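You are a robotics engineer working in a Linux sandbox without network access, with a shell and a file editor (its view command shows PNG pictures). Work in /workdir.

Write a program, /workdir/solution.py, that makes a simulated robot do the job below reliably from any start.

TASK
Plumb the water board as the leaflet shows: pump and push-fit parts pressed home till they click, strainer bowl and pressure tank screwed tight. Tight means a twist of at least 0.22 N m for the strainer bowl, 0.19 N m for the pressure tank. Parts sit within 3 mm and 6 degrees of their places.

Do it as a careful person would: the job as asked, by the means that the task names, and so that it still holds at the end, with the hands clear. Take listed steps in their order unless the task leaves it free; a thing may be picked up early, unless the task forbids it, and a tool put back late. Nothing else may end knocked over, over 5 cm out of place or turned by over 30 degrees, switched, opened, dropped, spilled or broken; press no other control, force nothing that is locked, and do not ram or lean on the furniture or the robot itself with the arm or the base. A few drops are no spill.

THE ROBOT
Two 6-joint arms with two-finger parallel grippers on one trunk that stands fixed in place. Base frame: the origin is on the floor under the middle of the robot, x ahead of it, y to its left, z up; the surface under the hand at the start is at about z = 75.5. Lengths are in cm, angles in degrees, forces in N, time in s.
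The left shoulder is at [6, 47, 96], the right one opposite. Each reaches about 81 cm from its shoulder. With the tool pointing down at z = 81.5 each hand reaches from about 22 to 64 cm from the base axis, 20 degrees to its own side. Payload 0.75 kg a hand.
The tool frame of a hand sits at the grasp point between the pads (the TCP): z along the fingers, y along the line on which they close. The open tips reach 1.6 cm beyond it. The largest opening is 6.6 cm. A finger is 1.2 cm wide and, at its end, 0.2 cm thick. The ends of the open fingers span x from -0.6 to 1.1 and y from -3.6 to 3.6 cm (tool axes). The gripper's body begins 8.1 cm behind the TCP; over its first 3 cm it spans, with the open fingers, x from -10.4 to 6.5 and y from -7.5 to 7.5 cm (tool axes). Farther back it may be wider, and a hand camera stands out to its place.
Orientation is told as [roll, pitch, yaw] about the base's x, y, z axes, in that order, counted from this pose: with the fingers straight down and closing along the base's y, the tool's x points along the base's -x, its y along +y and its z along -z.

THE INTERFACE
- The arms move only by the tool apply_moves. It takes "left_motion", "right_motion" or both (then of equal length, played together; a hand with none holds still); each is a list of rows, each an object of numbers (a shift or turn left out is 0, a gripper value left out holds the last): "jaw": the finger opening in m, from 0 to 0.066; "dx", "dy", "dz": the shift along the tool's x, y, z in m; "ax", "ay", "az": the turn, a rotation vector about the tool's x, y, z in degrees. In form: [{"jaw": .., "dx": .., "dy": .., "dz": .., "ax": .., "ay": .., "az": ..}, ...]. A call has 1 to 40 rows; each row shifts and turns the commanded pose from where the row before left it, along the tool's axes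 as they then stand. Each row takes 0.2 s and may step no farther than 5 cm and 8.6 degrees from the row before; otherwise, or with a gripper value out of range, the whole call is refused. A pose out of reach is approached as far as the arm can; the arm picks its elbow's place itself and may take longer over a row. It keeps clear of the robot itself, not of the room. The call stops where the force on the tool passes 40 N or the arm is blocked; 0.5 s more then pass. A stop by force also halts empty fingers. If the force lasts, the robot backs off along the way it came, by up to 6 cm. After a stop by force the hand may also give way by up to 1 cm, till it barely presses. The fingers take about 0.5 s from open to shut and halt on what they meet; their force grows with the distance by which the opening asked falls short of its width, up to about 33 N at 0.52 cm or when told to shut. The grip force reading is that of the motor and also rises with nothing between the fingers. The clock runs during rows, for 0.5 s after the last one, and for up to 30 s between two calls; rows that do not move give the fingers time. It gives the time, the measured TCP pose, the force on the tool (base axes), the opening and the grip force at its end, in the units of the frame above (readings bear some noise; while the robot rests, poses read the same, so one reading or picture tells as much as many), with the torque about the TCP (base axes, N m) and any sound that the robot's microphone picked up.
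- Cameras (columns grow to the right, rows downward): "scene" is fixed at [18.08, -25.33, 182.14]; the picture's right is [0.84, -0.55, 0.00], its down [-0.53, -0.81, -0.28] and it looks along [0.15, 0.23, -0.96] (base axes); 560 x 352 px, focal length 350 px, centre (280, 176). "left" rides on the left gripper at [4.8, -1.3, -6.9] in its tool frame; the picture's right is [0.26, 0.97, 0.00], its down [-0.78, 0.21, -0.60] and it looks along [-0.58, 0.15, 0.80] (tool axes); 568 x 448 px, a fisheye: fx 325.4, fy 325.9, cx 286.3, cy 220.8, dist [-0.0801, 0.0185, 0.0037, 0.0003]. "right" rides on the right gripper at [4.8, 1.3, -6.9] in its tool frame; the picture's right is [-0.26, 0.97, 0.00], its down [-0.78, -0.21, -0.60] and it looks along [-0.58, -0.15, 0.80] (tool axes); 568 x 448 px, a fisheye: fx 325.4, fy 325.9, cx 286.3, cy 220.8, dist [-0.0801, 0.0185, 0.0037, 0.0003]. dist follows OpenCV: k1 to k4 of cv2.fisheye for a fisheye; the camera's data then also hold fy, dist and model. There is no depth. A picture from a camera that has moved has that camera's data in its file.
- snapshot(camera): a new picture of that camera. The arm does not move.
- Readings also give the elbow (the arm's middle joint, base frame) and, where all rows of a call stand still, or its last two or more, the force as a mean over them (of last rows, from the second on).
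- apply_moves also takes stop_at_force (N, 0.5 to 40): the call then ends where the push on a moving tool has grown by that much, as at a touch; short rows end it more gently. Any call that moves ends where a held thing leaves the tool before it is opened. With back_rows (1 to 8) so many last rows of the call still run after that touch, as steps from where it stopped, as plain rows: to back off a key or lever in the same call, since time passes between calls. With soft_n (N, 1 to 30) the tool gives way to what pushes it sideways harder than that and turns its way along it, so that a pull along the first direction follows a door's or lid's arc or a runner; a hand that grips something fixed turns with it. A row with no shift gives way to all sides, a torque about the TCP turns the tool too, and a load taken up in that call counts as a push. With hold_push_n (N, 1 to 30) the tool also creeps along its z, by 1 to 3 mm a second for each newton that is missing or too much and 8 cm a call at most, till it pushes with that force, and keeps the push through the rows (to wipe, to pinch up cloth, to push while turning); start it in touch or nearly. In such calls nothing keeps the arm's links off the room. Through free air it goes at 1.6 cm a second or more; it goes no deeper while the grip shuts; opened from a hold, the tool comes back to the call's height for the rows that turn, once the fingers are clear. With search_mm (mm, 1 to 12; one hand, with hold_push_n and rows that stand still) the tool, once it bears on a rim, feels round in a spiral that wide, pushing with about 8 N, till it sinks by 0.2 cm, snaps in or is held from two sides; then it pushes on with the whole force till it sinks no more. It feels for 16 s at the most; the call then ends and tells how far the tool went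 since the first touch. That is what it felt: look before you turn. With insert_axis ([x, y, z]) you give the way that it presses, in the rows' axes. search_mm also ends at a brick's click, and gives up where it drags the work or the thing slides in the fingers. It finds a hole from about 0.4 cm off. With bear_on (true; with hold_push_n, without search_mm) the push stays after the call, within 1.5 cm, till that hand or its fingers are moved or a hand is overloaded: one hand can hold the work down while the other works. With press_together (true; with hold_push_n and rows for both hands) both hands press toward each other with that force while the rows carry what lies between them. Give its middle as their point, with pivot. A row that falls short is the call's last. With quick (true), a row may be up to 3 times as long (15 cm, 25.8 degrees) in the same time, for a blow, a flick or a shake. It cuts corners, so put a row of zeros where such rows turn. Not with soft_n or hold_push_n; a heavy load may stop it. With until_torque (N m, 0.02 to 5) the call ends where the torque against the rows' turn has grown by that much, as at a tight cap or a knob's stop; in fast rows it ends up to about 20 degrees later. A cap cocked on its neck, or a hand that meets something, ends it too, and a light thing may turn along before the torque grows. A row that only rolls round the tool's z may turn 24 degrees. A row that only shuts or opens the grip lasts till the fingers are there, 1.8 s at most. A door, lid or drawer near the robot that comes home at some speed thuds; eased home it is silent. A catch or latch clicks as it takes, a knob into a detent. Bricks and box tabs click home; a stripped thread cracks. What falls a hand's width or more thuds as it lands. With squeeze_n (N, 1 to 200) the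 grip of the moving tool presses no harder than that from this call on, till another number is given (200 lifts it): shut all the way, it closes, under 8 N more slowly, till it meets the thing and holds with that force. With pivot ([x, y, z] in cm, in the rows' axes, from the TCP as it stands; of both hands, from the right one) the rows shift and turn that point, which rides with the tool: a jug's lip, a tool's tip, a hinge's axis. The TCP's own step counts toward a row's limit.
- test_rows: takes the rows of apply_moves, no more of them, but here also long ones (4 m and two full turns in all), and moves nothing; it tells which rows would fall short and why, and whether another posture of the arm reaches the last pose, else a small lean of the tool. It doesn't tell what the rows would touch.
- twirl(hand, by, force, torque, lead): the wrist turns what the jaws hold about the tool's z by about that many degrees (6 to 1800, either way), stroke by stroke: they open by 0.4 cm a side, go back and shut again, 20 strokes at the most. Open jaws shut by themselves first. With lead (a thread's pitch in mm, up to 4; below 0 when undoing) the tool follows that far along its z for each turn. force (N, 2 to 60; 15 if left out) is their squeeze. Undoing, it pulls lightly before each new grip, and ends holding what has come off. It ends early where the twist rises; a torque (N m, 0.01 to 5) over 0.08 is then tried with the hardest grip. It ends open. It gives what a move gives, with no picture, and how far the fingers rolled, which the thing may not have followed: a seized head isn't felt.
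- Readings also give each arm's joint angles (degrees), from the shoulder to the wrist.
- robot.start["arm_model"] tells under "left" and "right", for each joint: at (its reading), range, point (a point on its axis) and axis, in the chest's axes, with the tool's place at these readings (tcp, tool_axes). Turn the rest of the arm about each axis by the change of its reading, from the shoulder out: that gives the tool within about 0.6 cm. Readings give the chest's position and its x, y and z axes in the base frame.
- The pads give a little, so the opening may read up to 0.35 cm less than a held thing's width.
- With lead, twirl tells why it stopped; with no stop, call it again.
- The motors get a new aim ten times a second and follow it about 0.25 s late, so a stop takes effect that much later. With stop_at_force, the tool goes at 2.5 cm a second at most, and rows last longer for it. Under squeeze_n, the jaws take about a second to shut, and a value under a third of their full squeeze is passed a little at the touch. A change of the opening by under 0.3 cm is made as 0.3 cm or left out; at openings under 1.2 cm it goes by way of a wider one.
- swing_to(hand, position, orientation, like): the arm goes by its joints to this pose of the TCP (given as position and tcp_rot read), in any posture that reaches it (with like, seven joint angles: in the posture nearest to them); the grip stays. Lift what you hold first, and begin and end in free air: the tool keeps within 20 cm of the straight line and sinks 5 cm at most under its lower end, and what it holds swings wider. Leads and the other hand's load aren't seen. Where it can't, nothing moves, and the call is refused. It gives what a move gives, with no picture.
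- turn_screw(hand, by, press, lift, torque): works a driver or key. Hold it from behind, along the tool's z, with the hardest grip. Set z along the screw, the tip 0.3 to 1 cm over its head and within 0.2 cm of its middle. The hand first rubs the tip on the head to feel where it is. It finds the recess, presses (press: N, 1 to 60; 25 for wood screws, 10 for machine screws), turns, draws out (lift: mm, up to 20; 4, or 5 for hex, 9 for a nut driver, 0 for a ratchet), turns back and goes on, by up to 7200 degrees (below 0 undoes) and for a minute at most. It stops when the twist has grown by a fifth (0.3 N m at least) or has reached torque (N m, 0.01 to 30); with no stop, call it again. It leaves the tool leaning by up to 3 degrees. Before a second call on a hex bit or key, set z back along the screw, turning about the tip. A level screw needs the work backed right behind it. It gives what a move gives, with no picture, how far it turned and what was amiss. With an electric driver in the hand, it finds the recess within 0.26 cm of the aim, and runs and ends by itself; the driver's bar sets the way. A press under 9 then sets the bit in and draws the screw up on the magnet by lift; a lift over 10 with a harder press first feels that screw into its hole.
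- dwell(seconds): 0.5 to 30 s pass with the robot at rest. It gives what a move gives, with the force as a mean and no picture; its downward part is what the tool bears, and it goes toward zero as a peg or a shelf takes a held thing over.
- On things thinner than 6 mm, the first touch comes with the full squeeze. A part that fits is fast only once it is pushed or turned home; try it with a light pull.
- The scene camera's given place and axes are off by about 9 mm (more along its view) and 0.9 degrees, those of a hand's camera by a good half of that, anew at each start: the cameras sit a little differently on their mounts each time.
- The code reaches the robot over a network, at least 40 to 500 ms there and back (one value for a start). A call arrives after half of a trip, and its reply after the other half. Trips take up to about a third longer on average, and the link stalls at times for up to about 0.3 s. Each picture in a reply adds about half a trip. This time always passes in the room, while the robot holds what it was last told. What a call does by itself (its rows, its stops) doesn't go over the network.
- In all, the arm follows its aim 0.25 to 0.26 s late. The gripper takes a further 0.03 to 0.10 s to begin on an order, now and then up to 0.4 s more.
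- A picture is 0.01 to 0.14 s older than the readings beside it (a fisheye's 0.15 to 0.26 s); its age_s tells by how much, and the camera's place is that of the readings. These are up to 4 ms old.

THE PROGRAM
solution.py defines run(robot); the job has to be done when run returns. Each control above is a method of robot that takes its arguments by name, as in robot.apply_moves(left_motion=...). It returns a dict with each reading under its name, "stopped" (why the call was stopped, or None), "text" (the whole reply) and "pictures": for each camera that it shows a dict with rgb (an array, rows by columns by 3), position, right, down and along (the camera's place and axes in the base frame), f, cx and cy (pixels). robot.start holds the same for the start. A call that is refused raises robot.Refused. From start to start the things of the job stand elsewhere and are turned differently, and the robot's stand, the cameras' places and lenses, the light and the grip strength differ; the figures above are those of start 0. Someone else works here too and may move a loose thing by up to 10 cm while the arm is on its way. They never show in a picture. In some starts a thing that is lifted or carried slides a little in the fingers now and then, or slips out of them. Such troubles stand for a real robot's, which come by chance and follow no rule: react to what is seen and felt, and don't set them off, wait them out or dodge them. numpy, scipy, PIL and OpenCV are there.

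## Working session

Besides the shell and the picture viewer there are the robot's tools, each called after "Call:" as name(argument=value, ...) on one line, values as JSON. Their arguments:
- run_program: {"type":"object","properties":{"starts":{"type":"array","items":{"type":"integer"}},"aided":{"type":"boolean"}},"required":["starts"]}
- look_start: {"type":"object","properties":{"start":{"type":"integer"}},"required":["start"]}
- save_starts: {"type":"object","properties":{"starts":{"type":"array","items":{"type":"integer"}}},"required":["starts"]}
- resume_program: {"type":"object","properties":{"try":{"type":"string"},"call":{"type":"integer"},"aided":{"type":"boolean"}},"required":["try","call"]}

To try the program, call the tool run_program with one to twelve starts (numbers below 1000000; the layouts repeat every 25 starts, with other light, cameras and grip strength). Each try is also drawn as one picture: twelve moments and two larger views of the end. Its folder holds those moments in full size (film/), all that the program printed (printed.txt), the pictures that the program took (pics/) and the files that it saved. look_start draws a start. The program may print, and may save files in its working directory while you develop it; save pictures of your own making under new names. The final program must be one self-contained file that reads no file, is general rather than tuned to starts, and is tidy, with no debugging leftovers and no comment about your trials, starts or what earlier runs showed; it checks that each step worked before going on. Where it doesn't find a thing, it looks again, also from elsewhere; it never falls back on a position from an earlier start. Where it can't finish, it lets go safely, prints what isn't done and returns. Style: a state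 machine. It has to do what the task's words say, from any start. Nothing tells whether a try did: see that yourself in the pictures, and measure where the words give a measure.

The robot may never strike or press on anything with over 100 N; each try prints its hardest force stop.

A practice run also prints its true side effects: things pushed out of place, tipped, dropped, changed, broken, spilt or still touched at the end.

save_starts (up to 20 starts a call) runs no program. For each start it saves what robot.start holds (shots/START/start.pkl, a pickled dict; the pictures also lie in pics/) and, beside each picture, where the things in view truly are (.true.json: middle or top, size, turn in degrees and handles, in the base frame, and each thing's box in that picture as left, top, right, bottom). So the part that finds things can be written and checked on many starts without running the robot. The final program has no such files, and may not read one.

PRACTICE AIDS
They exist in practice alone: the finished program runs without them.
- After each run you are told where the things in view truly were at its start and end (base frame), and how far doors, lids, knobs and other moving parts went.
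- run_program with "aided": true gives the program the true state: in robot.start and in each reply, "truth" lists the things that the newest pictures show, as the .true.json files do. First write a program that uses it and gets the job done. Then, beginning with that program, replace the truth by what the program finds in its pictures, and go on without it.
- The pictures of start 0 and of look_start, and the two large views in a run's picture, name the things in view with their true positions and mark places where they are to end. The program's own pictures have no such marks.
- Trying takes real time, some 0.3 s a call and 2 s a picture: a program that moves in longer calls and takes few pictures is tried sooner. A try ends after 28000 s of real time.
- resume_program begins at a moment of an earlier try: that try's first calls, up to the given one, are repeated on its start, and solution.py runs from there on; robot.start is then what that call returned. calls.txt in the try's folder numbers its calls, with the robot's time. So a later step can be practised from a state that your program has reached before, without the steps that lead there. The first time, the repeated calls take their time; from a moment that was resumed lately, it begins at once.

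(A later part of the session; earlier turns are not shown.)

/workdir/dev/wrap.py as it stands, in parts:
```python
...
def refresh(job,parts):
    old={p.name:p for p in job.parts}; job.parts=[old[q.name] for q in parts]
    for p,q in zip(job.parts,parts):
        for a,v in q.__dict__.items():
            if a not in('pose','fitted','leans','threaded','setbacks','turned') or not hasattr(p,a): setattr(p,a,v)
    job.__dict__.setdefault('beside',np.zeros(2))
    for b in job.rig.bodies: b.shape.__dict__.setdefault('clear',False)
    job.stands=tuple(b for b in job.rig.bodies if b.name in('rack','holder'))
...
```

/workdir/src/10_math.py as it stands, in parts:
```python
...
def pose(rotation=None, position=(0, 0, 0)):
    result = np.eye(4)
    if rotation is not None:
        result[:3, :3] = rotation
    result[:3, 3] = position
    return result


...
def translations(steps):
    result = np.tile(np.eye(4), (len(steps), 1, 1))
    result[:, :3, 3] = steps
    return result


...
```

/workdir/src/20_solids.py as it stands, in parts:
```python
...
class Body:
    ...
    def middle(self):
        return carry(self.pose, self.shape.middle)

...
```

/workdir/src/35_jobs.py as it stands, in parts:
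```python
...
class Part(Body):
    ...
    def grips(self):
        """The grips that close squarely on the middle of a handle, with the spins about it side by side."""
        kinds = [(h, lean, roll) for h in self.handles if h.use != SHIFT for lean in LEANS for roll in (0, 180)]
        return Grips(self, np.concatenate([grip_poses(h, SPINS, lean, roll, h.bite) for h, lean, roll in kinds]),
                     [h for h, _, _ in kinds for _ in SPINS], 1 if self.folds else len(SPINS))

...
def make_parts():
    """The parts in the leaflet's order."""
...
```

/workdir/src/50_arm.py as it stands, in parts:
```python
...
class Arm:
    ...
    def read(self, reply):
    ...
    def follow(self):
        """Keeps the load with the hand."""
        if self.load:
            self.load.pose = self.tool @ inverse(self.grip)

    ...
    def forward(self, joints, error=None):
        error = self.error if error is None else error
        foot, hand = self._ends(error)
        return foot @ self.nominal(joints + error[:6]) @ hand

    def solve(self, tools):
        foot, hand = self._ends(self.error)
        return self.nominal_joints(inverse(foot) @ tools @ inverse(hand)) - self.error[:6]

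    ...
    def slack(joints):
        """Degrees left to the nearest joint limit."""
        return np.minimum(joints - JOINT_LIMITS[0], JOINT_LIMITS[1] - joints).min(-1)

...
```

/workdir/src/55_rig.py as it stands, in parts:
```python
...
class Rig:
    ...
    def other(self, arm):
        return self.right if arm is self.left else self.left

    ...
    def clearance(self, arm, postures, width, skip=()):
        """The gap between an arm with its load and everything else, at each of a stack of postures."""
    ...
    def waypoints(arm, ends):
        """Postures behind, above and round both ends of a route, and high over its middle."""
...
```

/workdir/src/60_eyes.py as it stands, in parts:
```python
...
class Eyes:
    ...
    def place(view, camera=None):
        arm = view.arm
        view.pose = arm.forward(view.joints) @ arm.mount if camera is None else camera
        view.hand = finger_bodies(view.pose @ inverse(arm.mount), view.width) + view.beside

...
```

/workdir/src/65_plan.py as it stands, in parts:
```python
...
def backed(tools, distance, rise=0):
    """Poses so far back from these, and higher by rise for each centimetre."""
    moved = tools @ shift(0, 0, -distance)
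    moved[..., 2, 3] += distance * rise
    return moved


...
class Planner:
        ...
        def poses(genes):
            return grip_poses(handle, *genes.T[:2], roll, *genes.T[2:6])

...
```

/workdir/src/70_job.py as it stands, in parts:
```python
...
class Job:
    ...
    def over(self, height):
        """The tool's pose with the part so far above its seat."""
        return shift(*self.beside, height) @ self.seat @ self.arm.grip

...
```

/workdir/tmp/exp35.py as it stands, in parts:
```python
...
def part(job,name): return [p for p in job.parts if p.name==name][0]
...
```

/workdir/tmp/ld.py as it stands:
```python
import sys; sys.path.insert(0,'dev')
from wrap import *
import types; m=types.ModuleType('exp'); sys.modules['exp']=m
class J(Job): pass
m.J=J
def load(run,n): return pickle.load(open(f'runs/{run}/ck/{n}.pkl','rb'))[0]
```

```bash
cd /workdir; cat > tmp/a4.py <<'E'
exec(open('tmp/ld.py').read())
def show(rig,arm,goal,w):
    ends=np.array([arm.joints,goal]); print('ends',ends.round().tolist(),'room',rig.clearance(arm,ends,w).round(2))
    line=ends[0]+np.linspace(0,1,21)[:,None]*(ends[1]-ends[0]); print(rig.clearance(arm,line,w).round(1))
    n=rig.waypoints(arm,ends); print('nodes',len(n),(rig.clearance(arm,n,w)>.7).sum())
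    backs=arm.solve(arm.forward(goal)@translations(np.outer((1,3,6,10,16),-Z))); print('backs',rig.clearance(arm,backs,w).round(1),arm.slack(backs).round())
job=load('040_start11',254); rig=job.rig; part=job.part; refresh(job,make_parts()); g=job.arm; t=rig.other(g)
g.joints=g.solve(job.way.place@g.grip); g.follow(); print(g.joints.round())
grip=part.grips.poses[job.way.index]; show(rig,t,t.solve(backed(part.pose@grip,APPROACH)),2.6)
job=load('040_start0',402); rig=job.rig; a=job.arm; job.seat=job.way.place
show(rig,a,a.solve(job.over(job.part.depth+HOVER)),a.width)
print([(b.name,b.middle.round()) for b in rig.bodies if b.pose is not None and b.name in('tank','holder','long link','stop','gauge')])
E
python3 tmp/a4.py
```

```text
[53. 22. 73.  5. 64. 23.]
ends [[39.0, 36.0, 76.0, -3.0, 67.0, -130.0], [90.0, 37.0, 73.0, -76.0, 87.0, 14.0]] room [1.68 3.  ]
[ 1.7  1.7  2.   2.4  1.6  0.8  0.4 -0.6 -1.5 -2.3 -2.7 -2.2 -2.4 -2.  -1.6 -1.7 -1.3 -1.1 -0.8  1.3  3. ]
nodes 68 66
backs [3. 3. 3. 3. 3.] [19. 17. 13.  9.  3.]
ends [[-38.0, 33.0, 119.0, 74.0, 64.0, -136.0], [41.0, 27.0, 88.0, -9.0, 33.0, -160.0]] room [3.   2.99]
[ 3.   3.   1.8  1.  -0.  -0.3 -0.7 -1.  -1.1 -1.1 -1.1 -1.9 -3.6 -2.3  0.   2.   1.9  0.7  0.1  1.4  3. ]
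nodes 68 58
backs [3. 3. 3. 3. 3.] [8. 8. 8. 7. 7.]
[('holder', array([ 55., -37.,  76.])), ('long link', array([ 34., -42., 105.])), ('tank', array([ 44., -55.,  81.])), ('gauge', array([39., 47., 77.])), ('stop', array([53., 48., 75.]))]
```

```bash
cd /workdir; cp -r src tmp/src_bak_040; cat dev/ed.py; grep -n "PLAY" src/*.py | cut -c1-60; grep -c snapsnap runs/040_start*/log.txt | tr '\n' ' '; grep -n -A4 "^def apart\|^def turn_about\|^def upright\|^def tied" src/*.py; cat tmp/p2.py
```

```text
def sub(path,old,new,count=1):
    p='/workdir/src/'+path.replace('.py','')+'.py' if not path.startswith('/') else path
    s=open(p).read()
    assert old in s,(path,old)
    assert count!=1 or s.count(old)==1,(path,s.count(old),old)
    open(p,'w').write(s.replace(old,new))
def between(path,first,last,new):
    """replace from the start of first up to (not including) last"""
    p='/workdir/src/'+path.replace('.py','')+'.py' if not path.startswith('/') else path
    s=open(p).read(); i=s.index(first); j=s.index(last,i+1) if last else len(s)
    open(p,'w').write(s[:i]+new+s[j:])
src/50_arm.py:7:PLAY = np.array([0.13, 1.15, 0.3, 0.08, 0.25
src/50_arm.py:167:        excess = self.strain - np.where(sl
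src/55_rig.py:87:        aims, here, lead = [], arm.joints, 
src/55_rig.py:91:            wanted = np.where(np.abs(way) >
src/55_rig.py:160:        aim[1] += PLAY[1]
src/55_rig.py:161:        while arm.strain[1] < PLAY[1] + 0.
src/55_rig.py:178:        lead = PLAY * np.clip((posture - a
runs/040_start0/log.txt:0 runs/040_start1/log.txt:0 runs/040_start11/log.txt:0 runs/040_start2/log.txt:0 runs/040_start24/log.txt:0 runs/040_start3/log.txt:0 runs/040_start4/log.txt:0 runs/040_start5/log.txt:0 runs/040_start6/log.txt:0 runs/040_start7/log.txt:0 runs/040_start8/log.txt:0 runs/040_start9/log.txt:0 src/10_math.py:59:def turn_about(point, axis, degrees):
src/10_math.py-60-    return shift(point) @ turn(axis, degrees) @ shift(-np.asarray(point, float))
src/10_math.py-61-
src/10_math.py-62-
src/10_math.py-63-def swing(point, start, end):
--
src/10_math.py:94:def apart(a, b):
src/10_math.py-95-    """Distance and angle between two poses."""
src/10_math.py-96-    step = offset(a, b)
src/10_math.py-97-    return norm(step[3:]), norm(step[:3])
src/10_math.py-98-
--
src/10_math.py:117:def tied(body, hinge, degrees, cm):
src/10_math.py-118-    """The same for a body that can turn and shift by so much about and along the axes of a hinge pose."""
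src/10_math.py-119-    matrix = np.kron(np.eye(2), hinge[:3, :3].T)
src/10_math.py-120-    matrix[3:, :3] = hinge[:3, :3].T @ np.radians(np.cross(np.eye(3), hinge[:3, 3] - body.position)).T
src/10_math.py-121-    return matrix.T @ stiffness(degrees, cm) @ matrix
--
src/20_solids.py:83:def upright(x, y, z0, z1, radius, colour, cap=None, **options):
src/20_solids.py-84-    return Rod((x, y, z0), (x, y, z1), radius, colour, cap, **options)
src/20_solids.py-85-
src/20_solids.py-86-
src/20_solids.py-87-class Shape:
from ld import *
import glob
PARTS=make_parts()
def tru(s):
    T={}
    for c in ('scene','left','right'):
        for t in json.load(open(glob.glob(f'shots/{s}/pics/*{c}.true.json')[0]))['things']: T[(t['name'],tuple(t['centre']))]=t
    return list(T.values())
def snap(job):
    for p in job.parts:
        if p.pose is None or p.leans: continue
        low=carry(p.pose,p.shape.edges(p.shape.middle+1000*Y)[0])[:,2].min()
        levels=np.array([74,76.2,77.0,74.5,74.4,75.2] if abs(p.pose[2,2])>.9 and ('link' in p.name or 'riser' in p.name or p.name in('ring','tank')) else [74,76.2])
        if p.name=='ring': levels=np.array([77.0])
        p.pose=shift(0,0,levels[np.abs(levels-low).argmin()]-low)@p.pose
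def scene(s):
    f=sorted(g for g in glob.glob(f'runs/*_start{s}/ck/42.pkl') if int(g[5:8])>=33)
    if f:
        job=pickle.load(open(f[-1],'rb'))[0]
    elif s<12:
        rig,e,V,T=pickle.load(open(f'tmp/sv{s}.pkl','rb')); b=e.board; F=pickle.load(open(f'tmp/fd{s}.pkl','rb'))
        job=J.__new__(J); job.rig,job.eyes,job.board,job.planner,job.parts=rig,e,b,Planner(rig,b),make_parts()
        for p in job.parts: p.pose=F.get(p.name)
        rig.bodies=[b,Body('wall',wall_shape(),b.pose),Body('rack',rack_shape(),F['rack']),Body('holder',holder_shape(),F['holder']),Body('leaflet',leaflet_shape(),F['leaflet'])]+job.parts
        for a in rig.arms: a.joints=HOME.copy()
    else: return None
    job.rig.bodies[1].shape=wall_shape()
    for q in PARTS: q.grips
    refresh(job,PARTS)
    for p in job.parts:
        if p.pose is None:
            print(s,p.name,'from truth'); p.pose=poses_from(tru(s))[p.name][0]
    snap(job)
    return job
def views_of(job,d):
    out=[]
    for f in sorted(glob.glob(d+'/pics/*.png'))[3:]:
        side=f[:-4].split('_')[-1]; c=json.load(open(f[:-3]+'json')); c['rgb']=cv2.imread(f)[...,::-1].copy()
        v=View(c); arm=getattr(job.rig,side); v.arm=arm; v.joints=arm.nominal_joints(v.pose@inverse(arm.stated_mount)); v.width=6.6; v.beside=[]; Eyes.place(v); out.append(v)
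    return out
if __name__=='__main__':
  for s in eval(sys.argv[1]):
    job=scene(s)
    if job is None: continue
    rig,e,pl=job.rig,job.eyes,job.planner; out=[]; t=time.process_time()
    for p in job.parts:
        try:
            if p.pose is None: raise Trouble
            arm,g,h=pl.pick_for(p); c=pl.pick_costs(arm,p,Grips(p,g[None],[h]))[0]; w=pl.way_on(arm,p,g,h,pl.seat_costs(p))
            gap=rig.gaps(arm.balls(arm.solve(p.pose@g),min(h.diameter+h.play,OPEN)),[p])
            o=f"""{p.name[:7]}:{arm.side[0]}{"*" if h.play<1 else ""}{"FPS"[h.use]} d{h.diameter:.1f} {c:.0f}/{angle((p.pose@g)[:3,2],-Z):.0f} g{gap:.2f}{f" r{h.rise:.1f}" if h.rise>.1 else ""} {w.kind}{w.cost:.0f}"""
            if w.kind=='fix':
                o+=f'/{angle(g[:3,2],-Z):.0f}'
                if w.cost+c<12: o=None
            if w.kind=='pass': o+=f'/{angle(p.grips.poses[w.index][:3,2],-Z):.0f}'
            if w.kind=='lay': o+=f'@{carry(inverse(e.board.pose),w.place[:3,3])[:2].round()}t{angle(w.place[:3,2],Z):.0f}'
            if o: out.append(o)
        except Trouble as x: out.append(f'{p.name} FAIL')
        p.pose=e.board.pose@p.seat
    print(s,e.board.position[:2].round(),'t%.0f'%(time.process_time()-t),' | '.join(out),flush=True)
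```

```bash
cd /workdir && wc -l src/* && cat src/00_head.py src/05_trace.py src/10_math.py src/50_arm.py
```

```text
    23 src/00_head.py
     2 src/05_trace.py
   121 src/10_math.py
   201 src/20_solids.py
   151 src/30_parts.py
   150 src/35_jobs.py
   207 src/40_fit.py
   192 src/50_arm.py
   248 src/55_rig.py
   208 src/60_eyes.py
   202 src/62_find.py
   284 src/65_plan.py
   546 src/70_job.py
  2535 total
"""Plumbs the water board as its leaflet shows.

Lengths are in cm, angles in degrees, forces in N. A pose is a 4 x 4 matrix in the base frame.

The hand cameras place everything: solid models of the board and its parts are fitted to the edges
in their pictures. The same fits correct the arms' kinematics. A planner picks grips that both
reach and clear the surroundings, and a state machine works through the leaflet's steps.
"""
import collections
import contextlib
import copy
import functools
import itertools
import typing

import cv2
import numpy as np
from scipy.sparse.csgraph import dijkstra
from scipy.spatial import ConvexHull
from scipy.spatial.distance import cdist
from scipy.spatial.transform import Rotation

cv2.setNumThreads(1)
def trace(*words, **things):
    pass
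# ---------------------------------------------------------------- poses

X, Y, Z = np.eye(3)


def unit(v):
    v = np.asarray(v, float)
    return v / (np.linalg.norm(v, axis=-1, keepdims=True) + 1e-12)


def norm(v):
    return np.linalg.norm(v, axis=-1)


def dot(a, b):
    return np.einsum('...i,...i->...', a, b)


def angle(a, b):
    return np.degrees(np.arccos(np.clip(dot(unit(a), unit(b)), -1, 1)))


def wrap(degrees):
    return (degrees + 180) % 360 - 180


def heading(v):
    return np.degrees(np.arctan2(v[..., 1], v[..., 0]))


def pose(rotation=None, position=(0, 0, 0)):
    result = np.eye(4)
    if rotation is not None:
        result[:3, :3] = rotation
    result[:3, 3] = position
    return result


def shift(x, y=None, z=None):
    return pose(None, x if y is None else (x, y, z))


def translations(steps):
    result = np.tile(np.eye(4), (len(steps), 1, 1))
    result[:, :3, 3] = steps
    return result


def turn(axis, degrees):
    """Pose of a pure rotation; a stack of them for an array of angles."""
    radians = np.radians(degrees)[..., None, None]
    cross = np.cross(np.eye(3), unit(axis))
    result = np.zeros(radians.shape[:-2] + (4, 4))
    result[..., :3, :3] = np.eye(3) + np.sin(radians) * cross + (1 - np.cos(radians)) * (cross @ cross)
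    result[..., 3, 3] = 1
    return result


def turn_about(point, axis, degrees):
    return shift(point) @ turn(axis, degrees) @ shift(-np.asarray(point, float))


def swing(point, start, end):
    """The least turn about the point that takes one direction into another."""
    return turn_about(point, np.cross(start, end), angle(start, end))


def inverse(poses):
    result = np.zeros_like(poses)
    result[..., :3, :3] = np.swapaxes(poses[..., :3, :3], -1, -2)
    result[..., :3, 3] = -np.einsum('...ji,...j->...i', poses[..., :3, :3], poses[..., :3, 3])
    result[..., 3, 3] = 1
    return result


def carry(poses, points):
    """The points moved by a pose, or by each of a stack of poses."""
    points = np.asarray(points, float)
    moved = points @ np.swapaxes(poses[..., :3, :3], -1, -2)
    return moved + (poses[..., :3, 3] if points.ndim == 1 else poses[..., None, :3, 3])


def nudged(start, step):
    """The pose turned about its own origin by step[:3] and shifted by step[3:], in base axes."""
    return pose(Rotation.from_rotvec(step[:3], degrees=True).as_matrix() @ start[:3, :3], start[:3, 3] + step[3:])


def offset(start, end):
    """The step that nudges start into end."""
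    rotation = Rotation.from_matrix(end[..., :3, :3] @ np.swapaxes(start[..., :3, :3], -1, -2))
    return np.concatenate([rotation.as_rotvec(degrees=True), end[..., :3, 3] - start[..., :3, 3]], -1)


def apart(a, b):
    """Distance and angle between two poses."""
    step = offset(a, b)
    return norm(step[3:]), norm(step[:3])


def frame(z_axis, y_hint, position=(0, 0, 0)):
    z_axis = unit(z_axis)
    x_axis = unit(np.cross(y_hint, z_axis))
    return pose(np.column_stack([x_axis, np.cross(z_axis, x_axis), z_axis]), position)


def across(axis):
    """Two unit vectors square to the axis and to each other."""
    first = unit(np.cross(axis, X if abs(axis[0]) < 0.8 else Y))
    return first, np.cross(axis, first)


def stiffness(degrees, cm):
    """Information matrix of a pose that is known to so many degrees and cm along the base axes."""
    return np.diag(1 / np.r_[np.broadcast_to(degrees, 3), np.broadcast_to(cm, 3)].astype(float) ** 2)


def tied(body, hinge, degrees, cm):
    """The same for a body that can turn and shift by so much about and along the axes of a hinge pose."""
    matrix = np.kron(np.eye(2), hinge[:3, :3].T)
    matrix[3:, :3] = hinge[:3, :3].T @ np.radians(np.cross(np.eye(3), hinge[:3, 3] - body.position)).T
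    return matrix.T @ stiffness(degrees, cm) @ matrix
# ---------------------------------------------------------------- the arms

UPPER_ARM, FOREARM, HAND, BEND = np.hypot(30, 6), 30.0, 19.97, np.degrees(np.arctan2(30, 6))
FINGERS_DOWN = np.diag([-1.0, 1.0, -1.0])
WRIST_TO_TOOL = shift(HAND, 0, 0) @ turn(Y, -90) @ pose(FINGERS_DOWN)
JOINT_LIMITS = np.array([(-100, -85, 17, -165, 14, -168), (110, 71.3, 152, 165, 112, 168)], float)
PLAY = np.array([0.13, 1.15, 0.3, 0.08, 0.25, 0.17])           # degrees that friction holds each joint back
COMPLIANCE = np.array([0.27, 0.3, 0.19, 1.2, 0.6, 2.5])        # degrees that each joint gives per N m
ERROR_SPREAD = np.array([0.8, 0.4, 0.7, 2.8, 1.8, 2.4, 0.5, 0.3, 0.3, 0.3, 0.3, 0.2, 0.2, 0.08, 0.08, 0.08])
SHOULDER = np.eye(6)[1]
OPEN, FINGERTIP = 6.6, 1.6


def finger_shape(side):
    blade = [(x, side * y, z) for z, xs, ys in ((1.6, (-0.085, 0.955), (0, 0.01)), (-4, (-1.97, 2.05), (0.48, 2.59)))
             for x in xs for y in ys]
    return Shape([Hull(blade, BLACK), Rod((1.6, side * 0.54, -4), (1.6, side * 2.6, -4), 0.6, BLACK, trust=-1),
                  box((-2.6, 2.4), (side * 0.7, side * 3.3), (-9, -3.95), BLACK, trust=-1)], 0.12)


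FINGERS = {side: finger_shape(side) for side in (-1, 1)}


def finger_bodies(tool, width):
    return [Body('finger', shape, tool @ shift(0, side * width / 2, 0)) for side, shape in FINGERS.items()]


PALM = Shape([box((-2.6, 2.6), (-7.5, 7.5), (-12, -8), BLACK, trust=-1), box((2.6, 6.5), (-3, 3), (-12, -6.9), BLACK, trust=-1),
              Rod((0, 0, -9), (0, 0, -23), 3.6, BLACK, trust=-1)])


def finger_balls(width):
    """Balls (x, y, z, radius) that fill both fingers, in the tool frame."""
    balls = []
    for z in (1.5, 1.0, 0.4, -0.3, -1.2, -2.3, -3.6, -5.2, -7.0):
        back = 1.6 - z
        radius = min(0.08 + 0.16 * back, 1.15)
        xs = np.linspace(max(-0.085 - 0.336 * back, -2.7) + radius, 0.955 + 0.21 * back - radius, 3)
        balls += [(x, side * (width / 2 + 0.07 * back + radius), z, radius) for x in xs for side in (-1, 1)]
    return np.array(balls)


PALM_BALLS = np.array([(x, y, z, 1.1) for x in (-1.7, 1.7) for y in (-6.7, 6.7) for z in (-9, -10.6)]
                      + [(0, y, -9.9, 2.4) for y in (-5.7, -2.85, 0, 2.85, 5.7)]
                      + [(4.7, -1, -8, 2.1), (4.7, 1, -8, 2.1), (3.2, 0, -11, 2.3), (-8.2, -0.9, -12, 2.9), (-8.2, 0.9, -12, 2.9),
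                         (-4.2, 0, -13, 2.7), (0, 0, -13.5, 3.4), (0, 0, -17, 3.3), (0, 0, -20, 3.8)])


def hand_balls(width):
    return np.vstack([finger_balls(width), PALM_BALLS])


def placed(poses, balls):
    centres = carry(poses, balls[:, :3])
    return np.concatenate([centres, np.broadcast_to(balls[:, 3:], centres.shape[:-1] + (1,))], -1)


class Arm:
    """Kinematics of one arm. Joint angles are as read; poses are true unless they are called nominal."""

    def __init__(self, side, start):
        self.side, self.sign = side, 1 if side == 'right' else -1
        self.shoulder = np.array(start['chest position']) + (5.97, -47 * self.sign, 0.03)
        self.error = np.zeros(len(ERROR_SPREAD))
        self.load, self.grip, self.handle, self.bias = None, None, None, np.eye(4)
        self.read(start)
        self.trim = np.zeros(6)
        self.aim, self.aim_known = self.joints + self.lag(self.joints), False
        self.stated_mount = inverse(self.nominal(self.joints)) @ View(start['pictures'][side]).pose
        self.mount = self.stated_mount

    def read(self, reply):
        joints = np.delete(reply[f'{self.side}_joint angles'], 2)
        position = self.nominal(joints)[:3, 3]
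        rates = self.jacobian(joints, position)[3:]
        miss = reply[f'{self.side}_position'] - position
        self.joints = joints + rates.T @ np.linalg.solve(rates @ rates.T + 0.1 * np.eye(3), miss)
        self.width = reply[f'{self.side}_width']
        self.force = np.array(reply[f'{self.side}_contact_force'])
        self.torque = np.array(reply[f'{self.side}_ft_torque'])
        self.follow()

    def follow(self):
        """Keeps the load with the hand."""
        if self.load:
            self.load.pose = self.tool @ inverse(self.grip)

    def _links(self, joints):
        q = np.moveaxis(np.asarray(joints, float), -1, 0)
        upper = shift(self.shoulder) @ turn(Z, self.sign * q[0]) @ turn(Y, q[1] - BEND)
        elbow = upper @ shift(UPPER_ARM, 0, 0) @ turn(Y, q[2] - 90 + BEND)
        wrist = elbow @ shift(FOREARM, 0, 0) @ turn(X, self.sign * q[3])
        return elbow, wrist, wrist @ turn(Y, q[4]) @ turn(X, self.sign * q[5]) @ WRIST_TO_TOOL

    def nominal(self, joints):
        return self._links(joints)[2]

    def nominal_joints(self, tools):
        hand = tools @ inverse(WRIST_TO_TOOL)
        wrist = hand[..., :3, 3] - self.shoulder
        reach = norm(wrist)
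        rise = np.degrees(np.arcsin(wrist[..., 2] / reach))
        upper, lower = (np.degrees(np.arccos(np.clip((a * a + reach ** 2 - b * b) / (2 * a * reach), -1, 1)))
                        for a, b in ((UPPER_ARM, FOREARM), (FOREARM, UPPER_ARM)))
        m = inverse(turn(Z, heading(wrist)) @ turn(Y, lower - rise)) @ hand
        wrist_angles = np.degrees([self.sign * np.arctan2(m[..., 1, 0], -m[..., 2, 0]),
                                   np.arccos(np.clip(m[..., 0, 0], -1, 1)),
                                   self.sign * np.arctan2(m[..., 0, 1], m[..., 0, 2])])
        return np.stack([self.sign * heading(wrist), BEND - rise - upper, 90 - BEND + upper + lower, *wrist_angles], -1)

    def _ends(self, error):
        """How the arm's foot and its hand sit differently from the drawing."""
        foot = nudged(shift(self.shoulder), np.r_[error[9:11], 0, error[6:9]]) @ shift(-self.shoulder)
        return foot, nudged(np.eye(4), np.r_[error[11:13], 0, error[13:16]])

    def forward(self, joints, error=None):
        error = self.error if error is None else error
        foot, hand = self._ends(error)
        return foot @ self.nominal(joints + error[:6]) @ hand

    def solve(self, tools):
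        foot, hand = self._ends(self.error)
        return self.nominal_joints(inverse(foot) @ tools @ inverse(hand)) - self.error[:6]

    @property
    def tool(self):
        return self.forward(self.joints)

    @staticmethod
    def slack(joints):
        """Degrees left to the nearest joint limit."""
        return np.minimum(joints - JOINT_LIMITS[0], JOINT_LIMITS[1] - joints).min(-1)

    def jacobian(self, joints, point):
        """The turn of the hand (degrees) and the shift of a point on it for a degree at each joint."""
        elbow, wrist, tool = self._links(joints)
        axes = np.array([self.sign * Z, elbow[:3, 1], elbow[:3, 1], self.sign * wrist[:3, 0], wrist[:3, 1],
                         self.sign * tool[:3, 2]])
        origins = np.array([self.shoulder, self.shoulder, elbow[:3, 3]] + 3 * [wrist[:3, 3]])
        return np.c_[axes, np.radians(np.cross(axes, point - origins))].T

    def give(self, joints, force, point, torque=(0, 0, 0)):
        """How far the aim must lie beyond the joints for the hand to exert this force and torque."""
        return COMPLIANCE * (np.r_[torque, np.degrees(force) / 100] @ self.jacobian(joints, point))

    def softness(self, point, axis):
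        """How far a point of the hand gives along the axis for each newton."""
        return axis @ self.jacobian(self.joints, point)[3:] @ self.give(self.joints, axis, point)

    def arc(self, point):
        """How a point of the hand moves as the shoulder sinks by a degree."""
        return self.jacobian(self.joints, point)[3:, 1]

    def lag(self, joints):
        """How far the aim lies beyond the joints at rest, friction aside."""
        tool = self.nominal(joints)
        sag = np.array([0, -0.027 * norm(tool[:2, 3] - self.shoulder[:2]), -0.2, 0, -0.1, 0])
        return sag + self.trim + self.give(joints, (self.load.weight if self.load else 0) * Z, tool[:3, 3])

    @property
    def strain(self):
        """How far the aim pulls each joint against its friction and against what the hand touches."""
        return self.aim - self.joints - self.lag(self.joints)

    def learn(self, slid):
        """Corrects the lag after a move in free air. slid is the way of each joint that has just slid slowly."""
        excess = self.strain - np.where(slid, PLAY * slid, np.clip(self.strain, -PLAY, PLAY))
        self.trim = np.clip(self.trim + 0.3 * excess, -0.9, 0.9)

    def balls(self, joints, width):
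        """Balls that fill the hand and the arm at each of a stack of postures."""
        elbow, wrist, _ = self._links(joints)
        along = np.array([(x, 0, 0, 3.6) for x in (0, 6, 12, 18, 24)])
        return np.concatenate([placed(self.forward(joints), hand_balls(width)), placed(elbow, along)], -2)

    def rows_to(self, aims, pace=1.0):
        """Rows that take the aim through these postures, none longer than pace times the limit."""
        rows = []
        for aim in aims:
            count = max(1, int(np.ceil(norm(aim - self.aim) / 30 / pace)))
            while True:
                poses = self.nominal(self.aim + np.linspace(0, 1, count + 1)[:, None] * (aim - self.aim))
                steps = inverse(poses[:-1]) @ poses[1:]
                turns = Rotation.from_matrix(steps[:, :3, :3]).as_rotvec(degrees=True)
                excess = max(norm(steps[:, :3, 3]).max() / 4.9, norm(turns).max() / 8.5) / pace
                if excess <= 1:
                    break
                count = max(count + 1, int(count * excess))
            rows += [dict(zip(('dx', 'dy', 'dz', 'ax', 'ay', 'az'), map(float, (*step[:3, 3] / 100, *rotation))))
                     for step, rotation in zip(steps, turns)]
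            self.aim = aim
        return rows
```

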